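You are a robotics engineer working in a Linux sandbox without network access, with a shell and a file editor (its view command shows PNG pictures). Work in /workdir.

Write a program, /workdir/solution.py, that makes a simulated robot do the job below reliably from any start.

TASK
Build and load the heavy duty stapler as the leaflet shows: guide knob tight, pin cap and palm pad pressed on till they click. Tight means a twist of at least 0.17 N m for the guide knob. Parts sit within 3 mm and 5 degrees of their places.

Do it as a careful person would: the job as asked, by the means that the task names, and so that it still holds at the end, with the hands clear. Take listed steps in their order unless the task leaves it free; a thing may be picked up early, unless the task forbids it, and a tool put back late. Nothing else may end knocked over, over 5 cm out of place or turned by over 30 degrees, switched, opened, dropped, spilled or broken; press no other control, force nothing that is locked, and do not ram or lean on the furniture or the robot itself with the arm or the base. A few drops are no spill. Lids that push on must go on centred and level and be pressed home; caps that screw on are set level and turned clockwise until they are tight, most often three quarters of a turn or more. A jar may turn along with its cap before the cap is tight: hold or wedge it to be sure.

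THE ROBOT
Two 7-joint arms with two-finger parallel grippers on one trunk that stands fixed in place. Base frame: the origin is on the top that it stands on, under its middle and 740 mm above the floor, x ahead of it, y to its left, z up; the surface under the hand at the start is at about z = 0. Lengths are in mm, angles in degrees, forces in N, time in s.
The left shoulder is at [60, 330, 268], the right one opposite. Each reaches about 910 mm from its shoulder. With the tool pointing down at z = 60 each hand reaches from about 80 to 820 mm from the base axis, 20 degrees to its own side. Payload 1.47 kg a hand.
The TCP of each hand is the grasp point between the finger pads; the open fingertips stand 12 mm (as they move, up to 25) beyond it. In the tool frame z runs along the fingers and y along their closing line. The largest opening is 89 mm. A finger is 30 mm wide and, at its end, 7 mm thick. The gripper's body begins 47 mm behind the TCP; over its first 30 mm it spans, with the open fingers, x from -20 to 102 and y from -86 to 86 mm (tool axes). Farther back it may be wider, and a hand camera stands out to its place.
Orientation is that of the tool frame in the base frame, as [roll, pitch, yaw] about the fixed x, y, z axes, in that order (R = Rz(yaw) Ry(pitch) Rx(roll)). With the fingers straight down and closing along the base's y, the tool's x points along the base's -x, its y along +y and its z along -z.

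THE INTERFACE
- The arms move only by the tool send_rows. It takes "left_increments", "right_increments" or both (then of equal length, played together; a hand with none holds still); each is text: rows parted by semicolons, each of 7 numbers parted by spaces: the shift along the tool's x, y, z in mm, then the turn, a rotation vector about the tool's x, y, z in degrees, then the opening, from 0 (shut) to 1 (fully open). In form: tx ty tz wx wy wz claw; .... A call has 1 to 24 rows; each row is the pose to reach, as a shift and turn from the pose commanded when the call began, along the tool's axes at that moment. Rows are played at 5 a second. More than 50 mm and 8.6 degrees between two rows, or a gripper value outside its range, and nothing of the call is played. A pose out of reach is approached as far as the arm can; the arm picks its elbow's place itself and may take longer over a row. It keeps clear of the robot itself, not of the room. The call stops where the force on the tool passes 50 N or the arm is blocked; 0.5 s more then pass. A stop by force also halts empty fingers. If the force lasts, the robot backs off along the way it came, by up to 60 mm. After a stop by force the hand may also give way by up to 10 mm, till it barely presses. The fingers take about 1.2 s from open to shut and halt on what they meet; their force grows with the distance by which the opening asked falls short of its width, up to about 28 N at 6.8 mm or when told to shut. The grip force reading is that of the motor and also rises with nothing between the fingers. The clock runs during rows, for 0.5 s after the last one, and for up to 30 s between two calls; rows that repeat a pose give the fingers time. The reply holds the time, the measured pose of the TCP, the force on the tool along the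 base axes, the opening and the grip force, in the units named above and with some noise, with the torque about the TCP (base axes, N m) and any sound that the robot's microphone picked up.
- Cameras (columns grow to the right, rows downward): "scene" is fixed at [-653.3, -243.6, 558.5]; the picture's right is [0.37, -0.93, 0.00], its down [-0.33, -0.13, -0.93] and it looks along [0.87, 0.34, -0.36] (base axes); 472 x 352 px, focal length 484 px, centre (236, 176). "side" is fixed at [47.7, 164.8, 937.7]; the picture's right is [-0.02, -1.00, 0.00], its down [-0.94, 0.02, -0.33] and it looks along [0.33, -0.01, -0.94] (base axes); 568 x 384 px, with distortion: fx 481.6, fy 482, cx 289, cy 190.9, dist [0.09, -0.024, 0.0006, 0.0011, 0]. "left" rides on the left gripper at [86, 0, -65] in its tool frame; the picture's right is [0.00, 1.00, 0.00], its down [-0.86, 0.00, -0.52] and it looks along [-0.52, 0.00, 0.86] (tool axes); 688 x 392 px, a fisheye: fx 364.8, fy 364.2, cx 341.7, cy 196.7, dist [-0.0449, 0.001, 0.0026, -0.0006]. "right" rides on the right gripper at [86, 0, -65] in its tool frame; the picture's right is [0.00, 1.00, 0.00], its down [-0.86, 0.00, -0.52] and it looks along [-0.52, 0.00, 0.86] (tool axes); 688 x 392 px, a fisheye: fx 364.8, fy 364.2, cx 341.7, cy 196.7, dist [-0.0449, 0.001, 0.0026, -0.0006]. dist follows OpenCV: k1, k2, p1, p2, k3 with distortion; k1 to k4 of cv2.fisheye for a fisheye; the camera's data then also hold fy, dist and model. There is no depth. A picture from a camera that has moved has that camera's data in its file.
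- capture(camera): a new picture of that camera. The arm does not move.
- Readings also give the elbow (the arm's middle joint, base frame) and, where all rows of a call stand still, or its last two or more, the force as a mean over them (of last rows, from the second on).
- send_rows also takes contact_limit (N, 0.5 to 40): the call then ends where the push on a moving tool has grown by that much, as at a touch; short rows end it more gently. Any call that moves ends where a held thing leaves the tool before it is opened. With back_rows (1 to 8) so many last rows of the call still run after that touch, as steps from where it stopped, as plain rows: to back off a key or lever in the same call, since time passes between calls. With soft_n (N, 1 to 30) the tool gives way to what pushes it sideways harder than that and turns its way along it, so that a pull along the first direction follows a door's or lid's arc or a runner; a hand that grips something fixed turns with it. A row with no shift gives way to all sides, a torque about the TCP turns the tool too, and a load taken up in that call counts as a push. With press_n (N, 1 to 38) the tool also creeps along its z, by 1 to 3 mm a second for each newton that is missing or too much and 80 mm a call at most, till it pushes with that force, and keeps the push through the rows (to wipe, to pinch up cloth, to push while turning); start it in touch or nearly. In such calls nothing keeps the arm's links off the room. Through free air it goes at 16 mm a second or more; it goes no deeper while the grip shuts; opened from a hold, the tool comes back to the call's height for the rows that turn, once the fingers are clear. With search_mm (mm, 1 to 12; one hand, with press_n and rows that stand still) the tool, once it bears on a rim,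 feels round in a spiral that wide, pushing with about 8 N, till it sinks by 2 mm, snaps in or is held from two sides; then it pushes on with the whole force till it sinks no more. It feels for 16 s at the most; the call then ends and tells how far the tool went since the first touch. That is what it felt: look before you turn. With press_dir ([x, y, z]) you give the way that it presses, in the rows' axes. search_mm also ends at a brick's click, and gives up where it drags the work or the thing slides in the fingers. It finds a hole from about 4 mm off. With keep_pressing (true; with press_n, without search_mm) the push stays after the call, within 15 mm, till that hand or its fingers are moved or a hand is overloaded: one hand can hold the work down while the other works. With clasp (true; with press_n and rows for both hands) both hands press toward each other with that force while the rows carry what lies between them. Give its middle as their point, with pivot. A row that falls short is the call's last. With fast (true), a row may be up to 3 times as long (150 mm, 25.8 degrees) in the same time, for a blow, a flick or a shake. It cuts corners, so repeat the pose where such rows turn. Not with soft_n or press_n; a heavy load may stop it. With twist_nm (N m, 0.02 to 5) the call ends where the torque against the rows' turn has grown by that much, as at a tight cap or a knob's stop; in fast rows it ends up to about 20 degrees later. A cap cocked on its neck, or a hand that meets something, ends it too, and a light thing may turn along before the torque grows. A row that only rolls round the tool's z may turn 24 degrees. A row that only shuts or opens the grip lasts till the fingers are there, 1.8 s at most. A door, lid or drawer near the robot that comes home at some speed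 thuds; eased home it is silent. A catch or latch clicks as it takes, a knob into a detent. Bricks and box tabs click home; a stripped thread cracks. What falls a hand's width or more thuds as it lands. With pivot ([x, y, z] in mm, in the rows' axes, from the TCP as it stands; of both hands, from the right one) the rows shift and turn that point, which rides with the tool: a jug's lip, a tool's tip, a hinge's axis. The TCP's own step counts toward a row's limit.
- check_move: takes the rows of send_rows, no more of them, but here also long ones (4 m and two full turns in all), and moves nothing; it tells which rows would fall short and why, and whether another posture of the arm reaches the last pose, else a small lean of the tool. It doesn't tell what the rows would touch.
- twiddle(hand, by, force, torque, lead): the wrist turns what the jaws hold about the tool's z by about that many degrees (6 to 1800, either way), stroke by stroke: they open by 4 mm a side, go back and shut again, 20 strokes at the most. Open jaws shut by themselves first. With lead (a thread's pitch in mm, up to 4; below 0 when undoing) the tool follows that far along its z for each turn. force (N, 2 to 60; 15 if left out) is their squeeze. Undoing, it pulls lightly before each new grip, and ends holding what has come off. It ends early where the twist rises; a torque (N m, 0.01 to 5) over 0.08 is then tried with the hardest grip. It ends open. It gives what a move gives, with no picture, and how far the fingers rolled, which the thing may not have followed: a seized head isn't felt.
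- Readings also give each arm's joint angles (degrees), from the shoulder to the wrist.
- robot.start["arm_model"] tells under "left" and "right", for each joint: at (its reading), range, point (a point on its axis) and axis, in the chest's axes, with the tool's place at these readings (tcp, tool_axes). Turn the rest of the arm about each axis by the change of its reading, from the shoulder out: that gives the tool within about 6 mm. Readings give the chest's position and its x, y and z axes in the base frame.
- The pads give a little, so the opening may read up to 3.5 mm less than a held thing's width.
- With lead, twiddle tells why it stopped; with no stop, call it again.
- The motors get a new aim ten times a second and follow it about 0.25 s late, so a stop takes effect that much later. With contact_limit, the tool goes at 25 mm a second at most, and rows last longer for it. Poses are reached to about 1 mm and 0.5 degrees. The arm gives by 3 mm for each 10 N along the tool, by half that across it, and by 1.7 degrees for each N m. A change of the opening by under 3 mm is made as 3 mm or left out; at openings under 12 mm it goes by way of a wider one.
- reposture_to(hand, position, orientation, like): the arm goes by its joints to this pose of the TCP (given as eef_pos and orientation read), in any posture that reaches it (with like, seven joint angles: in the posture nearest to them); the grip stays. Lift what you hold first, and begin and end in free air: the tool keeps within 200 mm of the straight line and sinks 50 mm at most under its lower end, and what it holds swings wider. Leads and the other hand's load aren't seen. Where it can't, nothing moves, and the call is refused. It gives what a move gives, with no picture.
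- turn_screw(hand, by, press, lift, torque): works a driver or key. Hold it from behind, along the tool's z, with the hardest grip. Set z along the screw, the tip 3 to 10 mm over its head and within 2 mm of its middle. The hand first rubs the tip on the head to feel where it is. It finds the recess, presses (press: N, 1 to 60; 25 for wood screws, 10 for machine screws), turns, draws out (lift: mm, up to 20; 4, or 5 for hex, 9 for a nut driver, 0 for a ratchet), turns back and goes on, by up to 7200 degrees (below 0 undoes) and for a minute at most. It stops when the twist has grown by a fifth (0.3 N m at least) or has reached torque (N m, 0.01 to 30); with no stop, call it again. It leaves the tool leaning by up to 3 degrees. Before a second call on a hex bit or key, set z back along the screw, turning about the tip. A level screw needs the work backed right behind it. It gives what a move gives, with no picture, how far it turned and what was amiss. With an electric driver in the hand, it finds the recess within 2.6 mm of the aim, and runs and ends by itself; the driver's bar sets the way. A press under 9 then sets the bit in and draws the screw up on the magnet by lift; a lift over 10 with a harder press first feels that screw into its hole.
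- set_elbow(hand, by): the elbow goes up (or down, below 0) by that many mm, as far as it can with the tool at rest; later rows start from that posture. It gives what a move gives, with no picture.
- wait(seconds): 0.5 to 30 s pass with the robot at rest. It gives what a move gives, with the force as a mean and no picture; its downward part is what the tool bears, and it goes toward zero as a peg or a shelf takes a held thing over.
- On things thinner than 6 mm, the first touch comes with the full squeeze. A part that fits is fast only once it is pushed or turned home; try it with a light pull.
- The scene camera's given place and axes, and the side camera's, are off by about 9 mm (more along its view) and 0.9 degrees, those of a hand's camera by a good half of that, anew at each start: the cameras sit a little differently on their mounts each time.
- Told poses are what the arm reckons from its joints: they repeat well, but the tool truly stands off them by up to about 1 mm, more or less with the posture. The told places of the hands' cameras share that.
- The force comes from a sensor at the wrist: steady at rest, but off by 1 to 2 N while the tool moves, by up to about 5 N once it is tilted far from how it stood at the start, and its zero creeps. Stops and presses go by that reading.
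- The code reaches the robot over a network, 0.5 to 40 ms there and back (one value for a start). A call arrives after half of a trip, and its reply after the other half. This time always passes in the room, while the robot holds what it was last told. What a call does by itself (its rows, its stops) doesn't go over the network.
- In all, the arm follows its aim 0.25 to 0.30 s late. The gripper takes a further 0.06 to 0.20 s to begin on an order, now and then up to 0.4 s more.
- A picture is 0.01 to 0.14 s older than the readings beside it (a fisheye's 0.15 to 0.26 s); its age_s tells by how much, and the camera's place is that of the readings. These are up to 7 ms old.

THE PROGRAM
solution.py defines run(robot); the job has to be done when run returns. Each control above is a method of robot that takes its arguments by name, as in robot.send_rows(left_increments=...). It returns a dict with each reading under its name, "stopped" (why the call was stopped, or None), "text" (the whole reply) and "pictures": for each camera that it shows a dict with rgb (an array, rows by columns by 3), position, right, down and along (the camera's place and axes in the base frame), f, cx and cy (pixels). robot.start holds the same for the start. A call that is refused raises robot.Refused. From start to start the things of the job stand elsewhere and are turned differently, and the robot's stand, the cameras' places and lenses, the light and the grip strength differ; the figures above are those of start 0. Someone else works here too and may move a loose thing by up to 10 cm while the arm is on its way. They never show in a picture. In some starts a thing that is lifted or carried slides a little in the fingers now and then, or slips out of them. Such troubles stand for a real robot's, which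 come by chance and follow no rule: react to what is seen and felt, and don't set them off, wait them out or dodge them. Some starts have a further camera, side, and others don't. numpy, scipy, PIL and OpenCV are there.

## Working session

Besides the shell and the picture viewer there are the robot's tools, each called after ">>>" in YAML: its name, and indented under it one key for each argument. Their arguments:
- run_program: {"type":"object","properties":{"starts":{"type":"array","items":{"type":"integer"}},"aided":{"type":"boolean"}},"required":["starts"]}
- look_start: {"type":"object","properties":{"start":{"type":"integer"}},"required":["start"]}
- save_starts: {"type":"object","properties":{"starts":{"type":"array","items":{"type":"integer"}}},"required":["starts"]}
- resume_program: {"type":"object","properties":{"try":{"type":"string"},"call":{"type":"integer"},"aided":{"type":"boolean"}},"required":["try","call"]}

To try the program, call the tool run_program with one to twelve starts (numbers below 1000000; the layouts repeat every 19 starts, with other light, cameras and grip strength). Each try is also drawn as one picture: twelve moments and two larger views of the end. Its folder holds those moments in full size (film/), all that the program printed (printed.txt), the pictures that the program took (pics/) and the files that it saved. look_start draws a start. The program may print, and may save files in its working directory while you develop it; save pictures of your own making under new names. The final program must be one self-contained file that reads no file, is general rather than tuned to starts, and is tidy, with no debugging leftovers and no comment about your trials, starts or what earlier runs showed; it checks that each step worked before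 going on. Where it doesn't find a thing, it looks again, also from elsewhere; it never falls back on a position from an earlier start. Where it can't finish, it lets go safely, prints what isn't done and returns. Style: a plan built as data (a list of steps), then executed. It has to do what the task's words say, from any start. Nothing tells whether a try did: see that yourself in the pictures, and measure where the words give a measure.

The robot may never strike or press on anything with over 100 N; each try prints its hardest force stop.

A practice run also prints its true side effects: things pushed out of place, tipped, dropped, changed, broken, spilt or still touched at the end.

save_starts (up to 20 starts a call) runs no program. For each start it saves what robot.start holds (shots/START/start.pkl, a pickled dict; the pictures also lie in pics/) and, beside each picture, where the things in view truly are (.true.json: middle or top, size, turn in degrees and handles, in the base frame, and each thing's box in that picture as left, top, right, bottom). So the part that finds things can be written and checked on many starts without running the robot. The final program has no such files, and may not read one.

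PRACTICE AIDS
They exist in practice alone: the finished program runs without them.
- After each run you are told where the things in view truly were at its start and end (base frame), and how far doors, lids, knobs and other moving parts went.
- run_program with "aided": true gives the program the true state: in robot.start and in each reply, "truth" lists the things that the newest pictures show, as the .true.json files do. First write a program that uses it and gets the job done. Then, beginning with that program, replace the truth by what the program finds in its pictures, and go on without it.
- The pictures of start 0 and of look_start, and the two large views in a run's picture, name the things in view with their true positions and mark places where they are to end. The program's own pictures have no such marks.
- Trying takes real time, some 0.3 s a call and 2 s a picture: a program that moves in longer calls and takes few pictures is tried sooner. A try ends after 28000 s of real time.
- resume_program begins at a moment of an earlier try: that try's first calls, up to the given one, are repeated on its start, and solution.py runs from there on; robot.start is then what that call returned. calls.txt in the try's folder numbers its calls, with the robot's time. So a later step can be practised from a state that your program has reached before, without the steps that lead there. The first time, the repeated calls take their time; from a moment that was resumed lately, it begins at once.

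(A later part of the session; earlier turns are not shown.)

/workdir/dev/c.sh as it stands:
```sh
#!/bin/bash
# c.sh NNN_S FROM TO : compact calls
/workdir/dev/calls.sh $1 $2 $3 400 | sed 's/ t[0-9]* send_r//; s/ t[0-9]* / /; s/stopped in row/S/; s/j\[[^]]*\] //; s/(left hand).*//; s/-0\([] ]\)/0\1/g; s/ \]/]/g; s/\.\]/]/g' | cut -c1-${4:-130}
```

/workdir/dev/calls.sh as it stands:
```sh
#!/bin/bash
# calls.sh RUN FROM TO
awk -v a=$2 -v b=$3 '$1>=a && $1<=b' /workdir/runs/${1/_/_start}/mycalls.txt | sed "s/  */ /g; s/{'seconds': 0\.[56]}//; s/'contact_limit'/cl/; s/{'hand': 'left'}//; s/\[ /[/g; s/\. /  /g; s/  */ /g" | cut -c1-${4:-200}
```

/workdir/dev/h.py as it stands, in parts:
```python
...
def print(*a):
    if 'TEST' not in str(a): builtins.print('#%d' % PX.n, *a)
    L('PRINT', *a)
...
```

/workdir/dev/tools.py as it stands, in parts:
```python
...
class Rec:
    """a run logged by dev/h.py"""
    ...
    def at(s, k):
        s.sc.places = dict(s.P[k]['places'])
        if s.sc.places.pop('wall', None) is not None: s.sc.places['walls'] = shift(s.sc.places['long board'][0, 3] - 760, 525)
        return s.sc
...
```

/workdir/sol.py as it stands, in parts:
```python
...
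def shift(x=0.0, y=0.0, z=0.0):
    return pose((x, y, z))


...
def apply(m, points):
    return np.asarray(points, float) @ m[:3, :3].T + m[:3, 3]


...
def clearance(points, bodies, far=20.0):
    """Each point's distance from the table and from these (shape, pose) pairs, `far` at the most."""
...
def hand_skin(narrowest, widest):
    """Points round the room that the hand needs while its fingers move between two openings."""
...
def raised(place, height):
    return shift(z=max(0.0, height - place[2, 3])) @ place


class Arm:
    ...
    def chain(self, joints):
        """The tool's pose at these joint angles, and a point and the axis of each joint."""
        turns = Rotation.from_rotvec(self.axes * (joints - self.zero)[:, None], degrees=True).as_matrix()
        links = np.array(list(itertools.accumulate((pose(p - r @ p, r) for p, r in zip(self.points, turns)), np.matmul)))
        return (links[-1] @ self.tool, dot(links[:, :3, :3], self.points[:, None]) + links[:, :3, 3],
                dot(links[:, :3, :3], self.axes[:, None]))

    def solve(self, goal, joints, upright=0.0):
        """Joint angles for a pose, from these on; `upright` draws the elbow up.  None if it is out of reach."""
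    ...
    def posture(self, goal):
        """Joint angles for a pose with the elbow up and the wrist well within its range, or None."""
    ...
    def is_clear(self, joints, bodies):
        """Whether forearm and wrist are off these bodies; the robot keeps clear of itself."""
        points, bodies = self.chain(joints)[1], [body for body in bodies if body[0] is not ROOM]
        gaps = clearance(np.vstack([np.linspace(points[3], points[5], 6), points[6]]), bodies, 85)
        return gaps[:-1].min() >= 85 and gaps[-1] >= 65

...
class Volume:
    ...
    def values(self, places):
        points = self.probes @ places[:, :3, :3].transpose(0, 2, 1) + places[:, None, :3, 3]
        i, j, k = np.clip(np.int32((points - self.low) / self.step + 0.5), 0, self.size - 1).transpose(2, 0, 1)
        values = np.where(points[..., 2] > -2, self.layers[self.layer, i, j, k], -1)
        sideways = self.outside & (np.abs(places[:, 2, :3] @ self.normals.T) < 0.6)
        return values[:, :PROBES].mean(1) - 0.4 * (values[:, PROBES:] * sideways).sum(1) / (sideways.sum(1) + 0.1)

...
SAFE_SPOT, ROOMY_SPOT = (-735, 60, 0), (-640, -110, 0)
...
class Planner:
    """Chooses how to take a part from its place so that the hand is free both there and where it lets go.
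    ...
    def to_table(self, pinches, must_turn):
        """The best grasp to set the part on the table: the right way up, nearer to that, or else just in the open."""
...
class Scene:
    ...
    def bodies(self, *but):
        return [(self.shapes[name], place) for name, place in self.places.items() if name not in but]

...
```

>>> run_program:
  starts: [3116,3136,3156,3177,3104,3144,3164,3184,3204,3131,3171,3191]
  aided: true

```text
start 3116: the program ran to its end; ended at 2884 s after 1930 calls; force stops 0; side effects: none; picture: runs/043_start3116/film.png
truly, at the start (base frame, mm): stapler base middle [352.0, 133.0, 42.0], turned -131.0 degrees; anvil middle [396.0, 464.0, 5.0], turned -57.0 degrees; paper guide middle [557.0, 270.0, 23.0], turned -135.0 degrees; return spring middle [537.0, 162.0, 9.0], turned -134.0 degrees; staple magazine middle [243.0, 51.0, 30.0], turned -135.0 degrees; copper staple strip middle [516.0, 354.0, 18.0], turned -135.0 degrees; copper staple strip middle [505.0, 416.0, 16.0], turned -33.0 degrees; sprung pusher middle [506.0, 280.0, 19.0], turned 144.0 degrees; stapler lever middle [196.0, 9.0, 48.0], turned -135.0 degrees; hinge pin middle [383.0, 333.0, 24.0], turned -45.0 degrees; guide knob middle [453.0, 162.0, 20.0], turned 77.0 degrees; pin cap middle [424.0, 222.0, 16.0], turned -135.0 degrees; palm pad middle [432.0, 296.0, 16.0], turned 84.0 degrees; stapler leaflet middle [550.0, -52.0, 133.0], turned -134.0 degrees; small parts board middle [460.0, 297.0, 13.0], turned -135.0 degrees; long parts board middle [223.0, 32.0, 13.0], turned -135.0 degrees
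truly, at the end (base frame, mm): stapler base middle [352.0, 133.0, 42.0], turned -131.0 degrees; anvil middle [259.0, 214.0, 23.0], turned 49.0 degrees; paper guide middle [294.0, 183.0, 23.0], turned -131.0 degrees; return spring middle [313.0, 166.0, 36.0], turned -18.0 degrees; staple magazine middle [352.0, 132.0, 64.0], turned -131.0 degrees; copper staple strip middle [277.0, 195.0, 67.0], turned -131.0 degrees; copper staple strip middle [312.0, 166.0, 67.0], turned -130.0 degrees; sprung pusher middle [357.0, 128.0, 67.0], turned -131.0 degrees; stapler lever middle [350.0, 135.0, 89.0], turned -131.0 degrees; hinge pin middle [440.0, 54.0, 68.0], turned -41.0 degrees; guide knob middle [293.0, 184.0, 35.0], turned 55.0 degrees; pin cap middle [462.0, 80.0, 68.0], turned -41.0 degrees; palm pad middle [262.0, 211.0, 121.0], turned 79.0 degrees; small parts board middle [460.0, 297.0, 13.0], turned -135.0 degrees; long parts board middle [223.0, 32.0, 13.0], turned -135.0 degrees; stapler leaflet middle [550.0, -52.0, 133.0], turned -134.0 degrees
#204 guide knob: it is no longer where it was
#735 front strip: it slipped out of the fingers
#1930 ALL DONE
#1930 t2884 pics 309 real 4187 cpu 555

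start 3136: the program ran to its end; ended at 5385 s after 3560 calls; force stops 0; side effects: none; picture: runs/043_start3136/film.png
truly, at the start (base frame, mm): stapler base middle [331.0, 127.0, 42.0], turned -138.0 degrees; anvil middle [511.0, 464.0, 5.0], turned -98.0 degrees; paper guide middle [590.0, 289.0, 20.0], turned -10.0 degrees; return spring middle [537.0, 239.0, 26.0], turned -167.0 degrees; staple magazine middle [243.0, 51.0, 30.0], turned -135.0 degrees; copper staple strip middle [562.0, 368.0, 6.0], turned -147.0 degrees; copper staple strip middle [480.0, 391.0, 18.0], turned -65.0 degrees; sprung pusher middle [457.0, 176.0, 18.0], turned 165.0 degrees; stapler lever middle [196.0, 9.0, 48.0], turned -135.0 degrees; hinge pin middle [383.0, 333.0, 24.0], turned -45.0 degrees; guide knob middle [495.0, 341.0, 20.0], turned 111.0 degrees; pin cap middle [448.0, 239.0, 16.0], turned -108.0 degrees; palm pad middle [386.0, 263.0, 16.0], turned -135.0 degrees; stapler leaflet middle [505.0, -81.0, 133.0], turned -139.0 degrees; long parts board middle [223.0, 32.0, 13.0], turned -135.0 degrees; small parts board middle [460.0, 297.0, 13.0], turned -135.0 degrees
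truly, at the end (base frame, mm): stapler base middle [332.0, 127.0, 42.0], turned -138.0 degrees; anvil middle [248.0, 219.0, 23.0], turned -137.0 degrees; paper guide middle [280.0, 185.0, 23.0], turned -139.0 degrees; return spring middle [297.0, 165.0, 36.0], turned 177.0 degrees; staple magazine middle [332.0, 127.0, 64.0], turned -138.0 degrees; copper staple strip middle [266.0, 199.0, 67.0], turned -137.0 degrees; copper staple strip middle [296.0, 165.0, 67.0], turned -138.0 degrees; sprung pusher middle [336.0, 122.0, 67.0], turned -138.0 degrees; stapler lever middle [330.0, 129.0, 89.0], turned -138.0 degrees; hinge pin middle [409.0, 38.0, 68.0], turned -48.0 degrees; guide knob middle [268.0, 204.0, 35.0], turned -21.0 degrees; pin cap middle [434.0, 61.0, 68.0], turned 132.0 degrees; palm pad middle [251.0, 215.0, 121.0], turned -147.0 degrees; long parts board middle [223.0, 32.0, 13.0], turned -135.0 degrees; small parts board middle [460.0, 297.0, 13.0], turned -135.0 degrees; stapler leaflet middle [505.0, -81.0, 133.0], turned -139.0 degrees
#388 guide knob: it is not to be seen
#591 guide knob: it is not to be seen
#765 guide knob: it is not to be seen
#978 guide knob: it is not to be seen
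#1150 guide knob: it is not to be seen
#1353 guide knob: it is not to be seen
#1354 FAILED guide knob
#1904 front strip: it slipped out of the fingers
#2046 front strip: there is no free way for the hand
#2197 front strip: there is no free way for the hand
#2318 front strip: there is no free way for the hand
#3560 ALL DONE
#3560 t5385 pics 662 real 6688 cpu 1152

start 3156: the program ran to its end; ended at 3275 s after 2183 calls; force stops 0; side effects: none; picture: runs/043_start3156/film.png
truly, at the start (base frame, mm): stapler base middle [337.0, 124.0, 42.0], turned -130.0 degrees; anvil middle [424.0, 430.0, 12.0], turned 124.0 degrees; paper guide middle [626.0, 290.0, 14.0], turned 74.0 degrees; return spring middle [505.0, 181.0, 26.0], turned -168.0 degrees; staple magazine middle [243.0, 51.0, 30.0], turned -135.0 degrees; copper staple strip middle [556.0, 343.0, 18.0], turned -43.0 degrees; copper staple strip middle [482.0, 320.0, 18.0], turned -135.0 degrees; sprung pusher middle [445.0, 283.0, 19.0], turned -135.0 degrees; stapler lever middle [196.0, 9.0, 48.0], turned -135.0 degrees; hinge pin middle [383.0, 333.0, 24.0], turned -45.0 degrees; guide knob middle [437.0, 153.0, 11.0], turned 172.0 degrees; pin cap middle [418.0, 207.0, 16.0], turned 142.0 degrees; palm pad middle [386.0, 263.0, 16.0], turned -135.0 degrees; stapler leaflet middle [536.0, -58.0, 133.0], turned -135.0 degrees; small parts board middle [460.0, 297.0, 13.0], turned -135.0 degrees; long parts board middle [223.0, 32.0, 13.0], turned -135.0 degrees
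truly, at the end (base frame, mm): stapler base middle [337.0, 124.0, 42.0], turned -130.0 degrees; anvil middle [243.0, 204.0, 23.0], turned -130.0 degrees; paper guide middle [278.0, 174.0, 23.0], turned -131.0 degrees; return spring middle [298.0, 157.0, 36.0], turned 161.0 degrees; staple magazine middle [337.0, 123.0, 64.0], turned -130.0 degrees; copper staple strip middle [297.0, 157.0, 67.0], turned -130.0 degrees; copper staple strip middle [262.0, 186.0, 67.0], turned -130.0 degrees; sprung pusher middle [343.0, 118.0, 67.0], turned -130.0 degrees; stapler lever middle [336.0, 126.0, 89.0], turned -130.0 degrees; hinge pin middle [426.0, 46.0, 68.0], turned -40.0 degrees; guide knob middle [278.0, 174.0, 35.0], turned -95.0 degrees; pin cap middle [448.0, 72.0, 68.0], turned -40.0 degrees; palm pad middle [247.0, 201.0, 121.0], turned -138.0 degrees; long parts board middle [217.0, 27.0, 13.0], turned -136.0 degrees; small parts board middle [460.0, 297.0, 13.0], turned -135.0 degrees; stapler leaflet middle [536.0, -58.0, 133.0], turned -135.0 degrees
#2183 ALL DONE
#2183 t3275 pics 347 real 4643 cpu 596

start 3177: the program ran to its end; ended at 2193 s after 1472 calls; force stops 0; side effects: none; picture: runs/043_start3177/film.png
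truly, at the start (base frame, mm): stapler base middle [347.0, 152.0, 42.0], turned -128.0 degrees; anvil middle [423.0, 493.0, 5.0], turned -99.0 degrees; paper guide middle [596.0, 303.0, 19.0], turned 73.0 degrees; return spring middle [504.0, 217.0, 26.0], turned -135.0 degrees; staple magazine middle [243.0, 51.0, 30.0], turned -135.0 degrees; copper staple strip middle [471.0, 386.0, 18.0], turned 165.0 degrees; copper staple strip middle [462.0, 317.0, 18.0], turned 37.0 degrees; sprung pusher middle [520.0, 342.0, 19.0], turned 60.0 degrees; stapler lever middle [196.0, 9.0, 48.0], turned -135.0 degrees; hinge pin middle [383.0, 333.0, 24.0], turned -45.0 degrees; guide knob middle [496.0, 161.0, 12.0], turned -34.0 degrees; pin cap middle [517.0, 270.0, 16.0], turned 168.0 degrees; palm pad middle [402.0, 264.0, 16.0], turned 44.0 degrees; stapler leaflet middle [518.0, -64.0, 133.0], turned -135.0 degrees; long parts board middle [223.0, 32.0, 13.0], turned -135.0 degrees; small parts board middle [460.0, 297.0, 13.0], turned -135.0 degrees
truly, at the end (base frame, mm): stapler base middle [347.0, 152.0, 42.0], turned -128.0 degrees; anvil middle [249.0, 228.0, 23.0], turned -128.0 degrees; paper guide middle [285.0, 199.0, 23.0], turned -128.0 degrees; return spring middle [307.0, 184.0, 36.0], turned 169.0 degrees; staple magazine middle [348.0, 151.0, 64.0], turned -128.0 degrees; copper staple strip middle [306.0, 183.0, 67.0], turned 52.0 degrees; copper staple strip middle [270.0, 211.0, 67.0], turned 52.0 degrees; sprung pusher middle [353.0, 147.0, 67.0], turned -128.0 degrees; stapler lever middle [345.0, 153.0, 89.0], turned -128.0 degrees; hinge pin middle [438.0, 77.0, 68.0], turned -38.0 degrees; guide knob middle [286.0, 200.0, 35.0], turned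 -51.0 degrees; pin cap middle [459.0, 104.0, 68.0], turned 142.0 degrees; palm pad middle [253.0, 225.0, 121.0], turned 68.0 degrees; small parts board middle [460.0, 297.0, 13.0], turned -135.0 degrees; long parts board middle [223.0, 32.0, 13.0], turned -135.0 degrees; stapler leaflet middle [518.0, -64.0, 133.0], turned -135.0 degrees
#1472 ALL DONE
#1472 t2194 pics 218 real 3246 cpu 414

start 3104: the program ran to its end; ended at 3470 s after 2386 calls; force stops 0; side effects: none; picture: runs/043_start3104/film.png
truly, at the start (base frame, mm): stapler base middle [339.0, 119.0, 42.0], turned -137.0 degrees; anvil middle [464.0, 462.0, 10.0], turned -167.0 degrees; paper guide middle [537.0, 253.0, 23.0], turned 147.0 degrees; return spring middle [355.0, 229.0, 18.0], turned 127.0 degrees; staple magazine middle [243.0, 51.0, 30.0], turned -135.0 degrees; copper staple strip middle [600.0, 293.0, 18.0], turned -169.0 degrees; copper staple strip middle [463.0, 339.0, 18.0], turned -60.0 degrees; sprung pusher middle [545.0, 371.0, 16.0], turned -19.0 degrees; stapler lever middle [196.0, 9.0, 48.0], turned -135.0 degrees; hinge pin middle [383.0, 333.0, 24.0], turned -45.0 degrees; guide knob middle [417.0, 178.0, 12.0], turned -140.0 degrees; pin cap middle [485.0, 228.0, 16.0], turned -20.0 degrees; palm pad middle [414.0, 293.0, 16.0], turned 81.0 degrees; stapler leaflet middle [551.0, -35.0, 133.0], turned -133.0 degrees; small parts board middle [460.0, 297.0, 13.0], turned -135.0 degrees; long parts board middle [223.0, 32.0, 13.0], turned -135.0 degrees
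truly, at the end (base frame, mm): stapler base middle [339.0, 119.0, 42.0], turned -137.0 degrees; anvil middle [255.0, 209.0, 23.0], turned -137.0 degrees; paper guide middle [287.0, 175.0, 23.0], turned -137.0 degrees; return spring middle [304.0, 155.0, 36.0], turned 80.0 degrees; staple magazine middle [340.0, 118.0, 64.0], turned -137.0 degrees; copper staple strip middle [273.0, 190.0, 67.0], turned 43.0 degrees; copper staple strip middle [304.0, 157.0, 67.0], turned 44.0 degrees; sprung pusher middle [344.0, 114.0, 67.0], turned -136.0 degrees; stapler lever middle [338.0, 121.0, 89.0], turned -137.0 degrees; hinge pin middle [419.0, 31.0, 68.0], turned 133.0 degrees; guide knob middle [286.0, 175.0, 35.0], turned -158.0 degrees; pin cap middle [443.0, 55.0, 68.0], turned 133.0 degrees; palm pad middle [257.0, 206.0, 121.0], turned 93.0 degrees; long parts board middle [223.0, 32.0, 13.0], turned -135.0 degrees; small parts board middle [460.0, 297.0, 13.0], turned -135.0 degrees; stapler leaflet middle [551.0, -35.0, 133.0], turned -133.0 degrees
#634 magazine: it slipped out of the fingers
#906 magazine: it catches 2 mm short
#1160 front strip: it slipped out of the fingers
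#2386 ALL DONE
#2386 t3470 pics 379 real 4885 cpu 664

start 3144: the program ran to its end; ended at 4316 s after 3002 calls; force stops 1, the hardest at 50 N; side effects: none; picture: runs/043_start3144/film.png
truly, at the start (base frame, mm): stapler base middle [333.0, 136.0, 42.0], turned -131.0 degrees; anvil middle [444.0, 500.0, 5.0], turned 27.0 degrees; paper guide middle [576.0, 285.0, 23.0], turned -81.0 degrees; return spring middle [549.0, 188.0, 9.0], turned 46.0 degrees; staple magazine middle [253.0, 52.0, 30.0], turned -133.0 degrees; copper staple strip middle [510.0, 368.0, 18.0], turned 126.0 degrees; copper staple strip middle [482.0, 320.0, 18.0], turned -135.0 degrees; sprung pusher middle [445.0, 283.0, 19.0], turned -135.0 degrees; stapler lever middle [208.0, 8.0, 48.0], turned -133.0 degrees; hinge pin middle [383.0, 333.0, 24.0], turned -45.0 degrees; guide knob middle [467.0, 180.0, 20.0], turned -135.0 degrees; pin cap middle [436.0, 214.0, 16.0], turned -99.0 degrees; palm pad middle [376.0, 238.0, 16.0], turned 166.0 degrees; stapler leaflet middle [566.0, -17.0, 133.0], turned -139.0 degrees; small parts board middle [460.0, 297.0, 13.0], turned -135.0 degrees; long parts board middle [233.0, 32.0, 13.0], turned -133.0 degrees
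truly, at the end (base frame, mm): stapler base middle [333.0, 135.0, 42.0], turned -131.0 degrees; anvil middle [240.0, 218.0, 23.0], turned 49.0 degrees; paper guide middle [275.0, 187.0, 23.0], turned -131.0 degrees; return spring middle [296.0, 169.0, 36.0], turned 156.0 degrees; staple magazine middle [334.0, 135.0, 64.0], turned -131.0 degrees; copper staple strip middle [260.0, 200.0, 67.0], turned 49.0 degrees; copper staple strip middle [294.0, 170.0, 67.0], turned 49.0 degrees; sprung pusher middle [339.0, 131.0, 67.0], turned -132.0 degrees; stapler lever middle [332.0, 137.0, 89.0], turned -132.0 degrees; hinge pin middle [420.0, 56.0, 68.0], turned -41.0 degrees; guide knob middle [275.0, 187.0, 35.0], turned -152.0 degrees; pin cap middle [443.0, 81.0, 68.0], turned -41.0 degrees; palm pad middle [346.0, 201.0, 8.0], turned 20.0 degrees; small parts board middle [460.0, 297.0, 13.0], turned -135.0 degrees; long parts board middle [232.0, 31.0, 13.0], turned -133.0 degrees; stapler leaflet middle [566.0, -17.0, 133.0], turned -139.0 degrees
#1763 palm pad: it catches 10 mm short
#2022 palm pad: it catches 10 mm short
#2248 palm pad: it catches 10 mm short
#2510 palm pad: it catches 10 mm short
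#2738 palm pad: it catches 10 mm short
#2994 palm pad: it catches 10 mm short
#3002 FAILED palm pad
#3002 ALL DONE
#3002 t4316 pics 453 real 5913 cpu 563

start 3164: the program ran to its end; ended at 4448 s after 2958 calls; force stops 0; side effects: none; picture: runs/043_start3164/film.png
truly, at the start (base frame, mm): stapler base middle [337.0, 129.0, 42.0], turned -138.0 degrees; anvil middle [490.0, 473.0, 5.0], turned -68.0 degrees; paper guide middle [557.0, 270.0, 23.0], turned -135.0 degrees; return spring middle [504.0, 217.0, 26.0], turned -135.0 degrees; staple magazine middle [243.0, 51.0, 30.0], turned -135.0 degrees; copper staple strip middle [540.0, 340.0, 18.0], turned 129.0 degrees; copper staple strip middle [467.0, 368.0, 18.0], turned 101.0 degrees; sprung pusher middle [445.0, 283.0, 19.0], turned -135.0 degrees; stapler lever middle [196.0, 9.0, 48.0], turned -135.0 degrees; hinge pin middle [383.0, 333.0, 24.0], turned -45.0 degrees; guide knob middle [399.0, 146.0, 12.0], turned -53.0 degrees; pin cap middle [497.0, 295.0, 16.0], turned 71.0 degrees; palm pad middle [386.0, 263.0, 16.0], turned -135.0 degrees; stapler leaflet middle [505.0, -78.0, 133.0], turned -136.0 degrees; small parts board middle [460.0, 297.0, 13.0], turned -135.0 degrees; long parts board middle [223.0, 32.0, 13.0], turned -135.0 degrees
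truly, at the end (base frame, mm): stapler base middle [280.0, 132.0, 42.0], turned -145.0 degrees; anvil middle [210.0, 233.0, 23.0], turned 35.0 degrees; paper guide middle [236.0, 195.0, 23.0], turned -145.0 degrees; return spring middle [251.0, 173.0, 36.0], turned -134.0 degrees; staple magazine middle [280.0, 131.0, 64.0], turned -145.0 degrees; copper staple strip middle [250.0, 173.0, 67.0], turned 35.0 degrees; copper staple strip middle [224.0, 211.0, 67.0], turned 35.0 degrees; sprung pusher middle [284.0, 125.0, 67.0], turned -145.0 degrees; stapler lever middle [279.0, 134.0, 89.0], turned -146.0 degrees; hinge pin middle [346.0, 34.0, 68.0], turned -55.0 degrees; guide knob middle [562.0, 490.0, 12.0], turned -58.0 degrees; pin cap middle [374.0, 53.0, 68.0], turned 125.0 degrees; palm pad middle [213.0, 230.0, 121.0], turned -128.0 degrees; long parts board middle [216.0, 28.0, 13.0], turned -138.0 degrees; small parts board middle [460.0, 297.0, 13.0], turned -135.0 degrees; stapler leaflet middle [505.0, -78.0, 133.0], turned -136.0 degrees
#342 guide knob: there is no free way for the hand
#453 guide knob: there is no free way for the hand
#595 guide knob: there is no free way for the hand
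#706 guide knob: there is no free way for the hand
#840 guide knob: there is no free way for the hand
#951 guide knob: there is no free way for the hand
#1084 guide knob: there is no free way for the hand
#1092 FAILED guide knob
#1930 lever: it is not seen in its place
#2244 lever: it is not seen in its place
#2958 ALL DONE
#2958 t4448 pics 522 real 5820 cpu 986

start 3184: the program ran to its end; ended at 6375 s after 3956 calls; force stops 0; side effects: none; picture: runs/043_start3184/film.png
truly, at the start (base frame, mm): stapler base middle [355.0, 145.0, 42.0], turned -138.0 degrees; anvil middle [521.0, 461.0, 5.0], turned -65.0 degrees; paper guide middle [557.0, 270.0, 23.0], turned -135.0 degrees; return spring middle [530.0, 166.0, 9.0], turned 48.0 degrees; staple magazine middle [243.0, 51.0, 30.0], turned -135.0 degrees; copper staple strip middle [515.0, 382.0, 18.0], turned 35.0 degrees; copper staple strip middle [482.0, 320.0, 18.0], turned -135.0 degrees; sprung pusher middle [445.0, 283.0, 19.0], turned -135.0 degrees; stapler lever middle [196.0, 9.0, 48.0], turned -135.0 degrees; hinge pin middle [383.0, 333.0, 24.0], turned -45.0 degrees; guide knob middle [436.0, 156.0, 11.0], turned 143.0 degrees; pin cap middle [424.0, 222.0, 16.0], turned -135.0 degrees; palm pad middle [386.0, 263.0, 16.0], turned -135.0 degrees; stapler leaflet middle [620.0, 21.0, 133.0], turned -133.0 degrees; small parts board middle [460.0, 297.0, 13.0], turned -135.0 degrees; long parts board middle [223.0, 32.0, 13.0], turned -135.0 degrees
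truly, at the end (base frame, mm): stapler base middle [321.0, 196.0, 42.0], turned -136.0 degrees; anvil middle [235.0, 285.0, 23.0], turned 44.0 degrees; paper guide middle [268.0, 252.0, 23.0], turned -136.0 degrees; return spring middle [286.0, 233.0, 36.0], turned -158.0 degrees; staple magazine middle [309.0, 182.0, 57.0], turned -102.0 degrees; copper staple strip middle [182.0, 180.0, 10.0], turned 54.0 degrees; copper staple strip middle [285.0, 233.0, 64.0], turned -136.0 degrees; sprung pusher middle [298.0, 99.0, 6.0], turned -137.0 degrees; stapler lever middle [196.0, 9.0, 48.0], turned -135.0 degrees; hinge pin middle [383.0, 333.0, 24.0], turned -45.0 degrees; guide knob middle [267.0, 252.0, 35.0], turned 102.0 degrees; pin cap middle [424.0, 222.0, 16.0], turned -135.0 degrees; palm pad middle [390.0, 265.0, 16.0], turned -134.0 degrees; long parts board middle [223.0, 32.0, 13.0], turned -135.0 degrees; small parts board middle [460.0, 297.0, 13.0], turned -135.0 degrees; stapler leaflet middle [620.0, 21.0, 133.0], turned -133.0 degrees
#553 guide knob: there is no free way for the hand
#1800 pusher: the magazine has left its place
#1980 magazine: the fingers did not close on it
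#2219 magazine: it is not to be seen
#2385 magazine: it is not to be seen
#2644 magazine: the return spring has left its place
#2992 lever: the front strip has left its place
#3292 lever: the rear strip has left its place
#3464 rear strip: it is not seen in its place
#3574 rear strip: the magazine has left its place
#3776 magazine: it is not to be seen
#3954 magazine: it is no longer where it was
#3956 FAILED magazine
#3956 t6375 pics 703 real 8303 cpu 2006

start 3204: the program ran to its end; ended at 3667 s after 2536 calls; force stops 0; side effects: none; picture: runs/043_start3204/film.png
truly, at the start (base frame, mm): stapler base middle [307.0, 98.0, 42.0], turned -140.0 degrees; anvil middle [467.0, 452.0, 5.0], turned -161.0 degrees; paper guide middle [542.0, 266.0, 21.0], turned -164.0 degrees; return spring middle [469.0, 182.0, 26.0], turned -135.0 degrees; staple magazine middle [208.0, 16.0, 30.0], turned -135.0 degrees; copper staple strip middle [462.0, 124.0, 10.0], turned -48.0 degrees; copper staple strip middle [448.0, 348.0, 18.0], turned 117.0 degrees; sprung pusher middle [410.0, 247.0, 19.0], turned -135.0 degrees; stapler lever middle [161.0, -27.0, 48.0], turned -135.0 degrees; hinge pin middle [348.0, 298.0, 24.0], turned -45.0 degrees; guide knob middle [431.0, 144.0, 20.0], turned -135.0 degrees; pin cap middle [389.0, 187.0, 16.0], turned -135.0 degrees; palm pad middle [327.0, 200.0, 13.0], turned 135.0 degrees; stapler leaflet middle [490.0, -107.0, 133.0], turned -137.0 degrees; small parts board middle [424.0, 262.0, 13.0], turned -135.0 degrees; long parts board middle [187.0, -4.0, 13.0], turned -135.0 degrees
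truly, at the end (base frame, mm): stapler base middle [307.0, 98.0, 42.0], turned -140.0 degrees; anvil middle [226.0, 193.0, 23.0], turned -139.0 degrees; paper guide middle [257.0, 158.0, 23.0], turned -139.0 degrees; return spring middle [274.0, 138.0, 36.0], turned 159.0 degrees; staple magazine middle [307.0, 98.0, 64.0], turned -139.0 degrees; copper staple strip middle [594.0, 514.0, 6.0], turned 131.0 degrees; copper staple strip middle [273.0, 138.0, 67.0], turned 41.0 degrees; sprung pusher middle [311.0, 93.0, 67.0], turned -139.0 degrees; stapler lever middle [306.0, 100.0, 89.0], turned -140.0 degrees; hinge pin middle [381.0, 7.0, 68.0], turned 130.0 degrees; guide knob middle [256.0, 158.0, 35.0], turned -137.0 degrees; pin cap middle [407.0, 29.0, 68.0], turned -50.0 degrees; palm pad middle [230.0, 189.0, 121.0], turned 104.0 degrees; small parts board middle [424.0, 262.0, 13.0], turned -135.0 degrees; long parts board middle [187.0, -4.0, 13.0], turned -135.0 degrees; stapler leaflet middle [490.0, -107.0, 133.0], turned -137.0 degrees
#88 anvil: the fingers did not close on it
#987 front strip: it slipped out of the fingers
#1122 front strip: there is no free way for the hand
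#1227 front strip: there is no free way for the hand
#1360 front strip: there is no free way for the hand
#1465 front strip: there is no free way for the hand
#1602 front strip: there is no free way for the hand
#1604 FAILED front strip
#1631 rear strip: it slipped out of the fingers
#2234 pin cap: the fingers did not close on it
#2536 ALL DONE
#2536 t3667 pics 412 real 4989 cpu 727

start 3131: the program ran to its end; ended at 2096 s after 1416 calls; force stops 0; side effects: none; picture: runs/043_start3131/film.png
truly, at the start (base frame, mm): stapler base middle [343.0, 135.0, 42.0], turned -133.0 degrees; anvil middle [437.0, 514.0, 5.0], turned -47.0 degrees; paper guide middle [626.0, 265.0, 14.0], turned 50.0 degrees; return spring middle [546.0, 179.0, 9.0], turned 42.0 degrees; staple magazine middle [243.0, 51.0, 30.0], turned -135.0 degrees; copper staple strip middle [521.0, 381.0, 18.0], turned 6.0 degrees; copper staple strip middle [518.0, 280.0, 18.0], turned 120.0 degrees; sprung pusher middle [445.0, 283.0, 19.0], turned -135.0 degrees; stapler lever middle [196.0, 9.0, 48.0], turned -135.0 degrees; hinge pin middle [383.0, 333.0, 24.0], turned -45.0 degrees; guide knob middle [467.0, 180.0, 20.0], turned -135.0 degrees; pin cap middle [481.0, 222.0, 16.0], turned -93.0 degrees; palm pad middle [409.0, 204.0, 16.0], turned 179.0 degrees; stapler leaflet middle [577.0, -4.0, 133.0], turned -134.0 degrees; long parts board middle [223.0, 32.0, 13.0], turned -135.0 degrees; small parts board middle [460.0, 297.0, 13.0], turned -135.0 degrees
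truly, at the end (base frame, mm): stapler base middle [343.0, 135.0, 42.0], turned -133.0 degrees; anvil middle [252.0, 219.0, 23.0], turned 47.0 degrees; paper guide middle [287.0, 188.0, 23.0], turned -133.0 degrees; return spring middle [306.0, 170.0, 36.0], turned 109.0 degrees; staple magazine middle [344.0, 134.0, 64.0], turned -133.0 degrees; copper staple strip middle [272.0, 201.0, 67.0], turned 47.0 degrees; copper staple strip middle [305.0, 170.0, 67.0], turned 47.0 degrees; sprung pusher middle [348.0, 130.0, 67.0], turned -133.0 degrees; stapler lever middle [341.0, 136.0, 89.0], turned -133.0 degrees; hinge pin middle [427.0, 52.0, 68.0], turned -43.0 degrees; guide knob middle [286.0, 188.0, 35.0], turned -158.0 degrees; pin cap middle [451.0, 77.0, 68.0], turned -43.0 degrees; palm pad middle [256.0, 216.0, 121.0], turned 164.0 degrees; long parts board middle [223.0, 32.0, 13.0], turned -135.0 degrees; small parts board middle [460.0, 297.0, 13.0], turned -135.0 degrees; stapler leaflet middle [577.0, -4.0, 133.0], turned -134.0 degrees
#98 anvil: it is no longer where it was
#322 paper guide: there is no free way for the hand
#1416 ALL DONE
#1416 t2096 pics 204 real 2931 cpu 307

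start 3171: the program ran to its end; ended at 3659 s after 2381 calls; force stops 0; side effects: none; picture: runs/043_start3171/film.png
truly, at the start (base frame, mm): stapler base middle [361.0, 145.0, 42.0], turned -134.0 degrees; anvil middle [453.0, 503.0, 5.0], turned 94.0 degrees; paper guide middle [577.0, 299.0, 22.0], turned -98.0 degrees; return spring middle [530.0, 337.0, 26.0], turned 142.0 degrees; staple magazine middle [243.0, 51.0, 30.0], turned -135.0 degrees; copper staple strip middle [483.0, 394.0, 18.0], turned -13.0 degrees; copper staple strip middle [482.0, 320.0, 18.0], turned -135.0 degrees; sprung pusher middle [445.0, 283.0, 19.0], turned -135.0 degrees; stapler lever middle [196.0, 9.0, 48.0], turned -135.0 degrees; hinge pin middle [383.0, 333.0, 24.0], turned -45.0 degrees; guide knob middle [419.0, 203.0, 20.0], turned -83.0 degrees; pin cap middle [520.0, 181.0, 12.0], turned 58.0 degrees; palm pad middle [386.0, 263.0, 16.0], turned -135.0 degrees; stapler leaflet middle [521.0, -73.0, 133.0], turned -133.0 degrees; small parts board middle [460.0, 297.0, 13.0], turned -135.0 degrees; long parts board middle [223.0, 32.0, 13.0], turned -135.0 degrees
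truly, at the end (base frame, mm): stapler base middle [361.0, 145.0, 42.0], turned -134.0 degrees; anvil middle [272.0, 231.0, 23.0], turned -134.0 degrees; paper guide middle [304.0, 198.0, 23.0], turned -134.0 degrees; return spring middle [324.0, 180.0, 36.0], turned -111.0 degrees; staple magazine middle [361.0, 145.0, 64.0], turned -134.0 degrees; copper staple strip middle [322.0, 181.0, 67.0], turned -134.0 degrees; copper staple strip middle [290.0, 212.0, 67.0], turned -134.0 degrees; sprung pusher middle [366.0, 141.0, 67.0], turned -134.0 degrees; stapler lever middle [359.0, 147.0, 89.0], turned -133.0 degrees; hinge pin middle [445.0, 62.0, 68.0], turned -44.0 degrees; guide knob middle [305.0, 199.0, 35.0], turned -102.0 degrees; pin cap middle [468.0, 87.0, 68.0], turned 137.0 degrees; palm pad middle [274.0, 227.0, 121.0], turned -134.0 degrees; small parts board middle [460.0, 297.0, 13.0], turned -135.0 degrees; long parts board middle [222.0, 31.0, 13.0], turned -134.0 degrees; stapler leaflet middle [521.0, -73.0, 133.0], turned -133.0 degrees
#602 return spring: it slipped out of the fingers
#1416 rear strip: it slipped out of the fingers
#1781 pusher: it slipped out of the fingers
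#2381 ALL DONE
#2381 t3659 pics 386 real 5112 cpu 722

start 3191: the program ran to its end; ended at 2970 s after 2056 calls; force stops 0; side effects: none; picture: runs/043_start3191/film.png
truly, at the start (base frame, mm): stapler base middle [337.0, 143.0, 42.0], turned -136.0 degrees; anvil middle [433.0, 495.0, 5.0], turned -95.0 degrees; paper guide middle [565.0, 304.0, 23.0], turned -108.0 degrees; return spring middle [530.0, 361.0, 26.0], turned 106.0 degrees; staple magazine middle [247.0, 52.0, 30.0], turned -136.0 degrees; copper staple strip middle [467.0, 370.0, 18.0], turned 130.0 degrees; copper staple strip middle [482.0, 320.0, 18.0], turned -135.0 degrees; sprung pusher middle [493.0, 243.0, 19.0], turned -20.0 degrees; stapler lever middle [199.0, 10.0, 48.0], turned -136.0 degrees; hinge pin middle [383.0, 333.0, 24.0], turned -45.0 degrees; guide knob middle [514.0, 115.0, 11.0], turned -115.0 degrees; pin cap middle [409.0, 218.0, 16.0], turned -33.0 degrees; palm pad middle [386.0, 263.0, 16.0], turned -135.0 degrees; stapler leaflet middle [565.0, -13.0, 133.0], turned -138.0 degrees; small parts board middle [460.0, 297.0, 13.0], turned -135.0 degrees; long parts board middle [226.0, 33.0, 13.0], turned -136.0 degrees
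truly, at the end (base frame, mm): stapler base middle [337.0, 143.0, 42.0], turned -136.0 degrees; anvil middle [251.0, 232.0, 23.0], turned -136.0 degrees; paper guide middle [283.0, 199.0, 23.0], turned -136.0 degrees; return spring middle [301.0, 180.0, 36.0], turned -167.0 degrees; staple magazine middle [338.0, 143.0, 64.0], turned -136.0 degrees; copper staple strip middle [301.0, 182.0, 67.0], turned -136.0 degrees; copper staple strip middle [269.0, 213.0, 67.0], turned -136.0 degrees; sprung pusher middle [342.0, 138.0, 67.0], turned -136.0 degrees; stapler lever middle [336.0, 145.0, 89.0], turned -136.0 degrees; hinge pin middle [418.0, 57.0, 68.0], turned -46.0 degrees; guide knob middle [283.0, 199.0, 35.0], turned -121.0 degrees; pin cap middle [442.0, 81.0, 68.0], turned 134.0 degrees; palm pad middle [254.0, 228.0, 121.0], turned -141.0 degrees; long parts board middle [226.0, 33.0, 13.0], turned -136.0 degrees; small parts board middle [460.0, 297.0, 13.0], turned -135.0 degrees; stapler leaflet middle [565.0, -13.0, 133.0], turned -138.0 degrees
#794 return spring: there is no free way for the hand
#907 return spring: there is no free way for the hand
#991 return spring: there is no free way for the hand
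#2056 ALL DONE
#2056 t2970 pics 328 real 4140 cpu 461
```

```bash
cd /workdir
for d in runs/043_*; do rm -rf $d/pics; done; du -sh runs; grep -h -B2 "no free way" runs/043_*/log.txt | grep -v "grasp None" | cut -c1-90 | awk '{$2="";$3="";print}' | head -24; dev/c.sh 043_3164 336 344 150; dev/c.sh 043_3191 788 795 150
```

```text
3.4G	runs
#312   grasp c65 w80/89 f135 l-30>f90 l60
#322   PRINT paper guide: there is no free way for the hand
--  
#2036   grasp c139 w45/59 f101 l-40>f180 l50
#2046   PRINT front strip: there is no free way for the hand
--  
#2187   grasp c139 w45/59 f102 l-40>f180 l50
#2197   PRINT front strip: there is no free way for the hand
--  
#2308   grasp c139 w45/59 f102 l-40>f180 l50
#2318   PRINT front strip: there is no free way for the hand
--  
#332   grasp c274 w25/39 f97 l60>f135 l-39
#342   PRINT guide knob: there is no free way for the hand
--  
#443   grasp c274 w25/39 f104 l60>f135 l-39
#453   PRINT guide knob: there is no free way for the hand
--  
#585   grasp c275 w25/39 f85 l60>f135 l-39
#595   PRINT guide knob: there is no free way for the hand
--  
#696   grasp c275 w25/39 f85 l60>f135 l-39
#706   PRINT guide knob: there is no free way for the hand
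--  
336 wait [-738.2 34.8 140.2] f[-1.1 0.9 1.2] t[-23 -11 -12] w40.0 
337 [-738.4 35 62.3] f[-1.3 1 1.3] t[-27 -14 -16] w40.0 
338 wait [-738.4 34.9 62.4] f[-1.3 0.9 1.6] t[-27 -14 -16] w40.0 
340 {cl: 5} [-738.1 34.9 27.8] f[-1.3 0.8 1.4] t[-26 -12 -12] w40.0 
341 [-738.1 34.7 27.8] f[-1.2 0.7 1.5] t[-24 -13 -14] w24.7 
342 {cl: 9} [-738 34.7 48.2] f[-1.3 0.8 1.2] t[-22 -12 -15] w24.7 
343 {cl: 9} [-738.1 34.7 67.6] f[-1.4 0.9 1.2] t[-24 -13 -16] w24.7 
344 [-738.4 34.6 47.6] f[-1.2 0.8 1.1] t[-25 -13 -13] w24.7 
788 wait [-683.6 48.4 86.6] f[-0.1 -0.8 0.3] t[10 -4 -2] w88.3 
790 repost [-729.1 108.7 87.6] f[0.5 -0.1 -0.1] t[2 4 1] w88.3 
791 wait [-729.5 108 87.9] f[0.1 -0.1 0.1] t[1 -1 0] w88.3 
792 wait [-729.5 108 87.9] f[0.1 0 0.1] t[-1 -2 1] w88.3 
794 [-729.5 108 87.8] f[0.1 0 0] t[-1 2 1] w31.9 
795 [-729.5 108 87.8] f[0.1 0 0] t[-1 2 1] w38.0 
```

```bash
cd /workdir && for s in 3116 3156 3177 3171; do rm -f runs/043_start$s/chunk_*; done; rm -f runs/042_*/chunk_* runs/032_start1167/chunk_*; du -sh runs; grep -E "^342 " runs/043_start3164/mycalls.txt | cut -c1-140; grep -B2 "no free way" runs/043_start3191/log.txt | head -3 | cut -c1-120; grep -B1 "#342" runs/043_start3164/log.txt | head -1; cat > dev/t1.py <<'E'
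from tools import *
def why(hand, P, joints, goal, bodies, width, load=None):
    points = np.vstack([hand_skin(width, width)[::2]] + ([] if load is None else [load]))
    for height in range(0, 420, 60):
        start, end = raised(P, height), raised(goal, height)
        first, last = hand.arm.solve(start, joints), hand.arm.posture(end)
        if first is None or last is None: print(height,'ik',first,last); continue
        sweep = np.abs(last - first).max(); postures = np.linspace(first, last, int(sweep / 3) + 2)
        path = [hand.arm.chain(j)[0] for j in postures]; pts=np.vstack([apply(p, points) for p in path])
        print(height,first.round(),last.round(),[(n,round(clearance(pts+0*Z,[b],30).min())) for n,b in bodies.items() if clearance(pts,[b],30).min()<min(29,pts[:,2].min())], all(hand.arm.is_clear(j, list(bodies.values())) for j in postures[2:-2]))
E
dev/py <<'E'
from t1 import why
r=Rec('043_3164'); k=[k for k,p in enumerate(r.P) if 'pick' in p['by'] and p['step']=='guide knob'][1]
sc=r.at(k); st=STEP['guide knob']; pl=Planner(r.hand.arm,st.shape,sc.places[st.name],sc.bodies(st.name),[]); g=pl.to_table(st.pinches,True)
T=sc.places[st.name]@g.tool; B={n:(sc.shapes[n],p) for n,p in sc.places.items() if n!=st.name}
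why(r.hand,shift(z=20)@T,r.hand.arm.posture(T),shift(z=20)@g.goal@g.tool,B,25)
E
```

```text
2.7G	runs
342 t523 send_r {'contact_limit': 9} [-738.    34.7   48.2] f[-1.3  0.8  1.2] t[-22. -12. -15.] w24.7 j[ -40   28    3  126   88   56 -149] 
#793 t1154 p113 grasp None
#793 t1154 p113 grasp c61 w18/32 f135 l-40>f90 l50
#794 t1158 p113 PRINT return spring: there is no free way for the hand
#332 t503 p61 grasp c274 w25/39 f97 l60>f135 l-39
0 [ -38.   28.    1.  126.   88.   57. -150.] [-13.  63.  -1.  50.  -8. 105. -13.] [] True
60 [ -38.   26.    1.  127.   88.   57. -148.] [-13.  63.  -1.  49.  -8. 106. -13.] [('walls', 4)] True
120 [ -38.   17.    0.  129.   83.   58. -140.] [-13.  60.  -1.  45.  -8. 114. -14.] [('walls', 3)] True
180 [ -38.    9.   -0.  129.   78.   59. -131.] [-12.  64.  -1.  28.  -9. 126. -16.] [('walls', -3)] True
240 ik [ -37.84    2.12   -0.76  127.86   73.51   61.28 -122.  ] None
300 ik [ -37.63   -3.02   -1.49  124.7    69.12   64.3  -113.28] None
360 ik [ -37.72   -6.44   -1.97  119.77   65.39   67.92 -105.05] None
```

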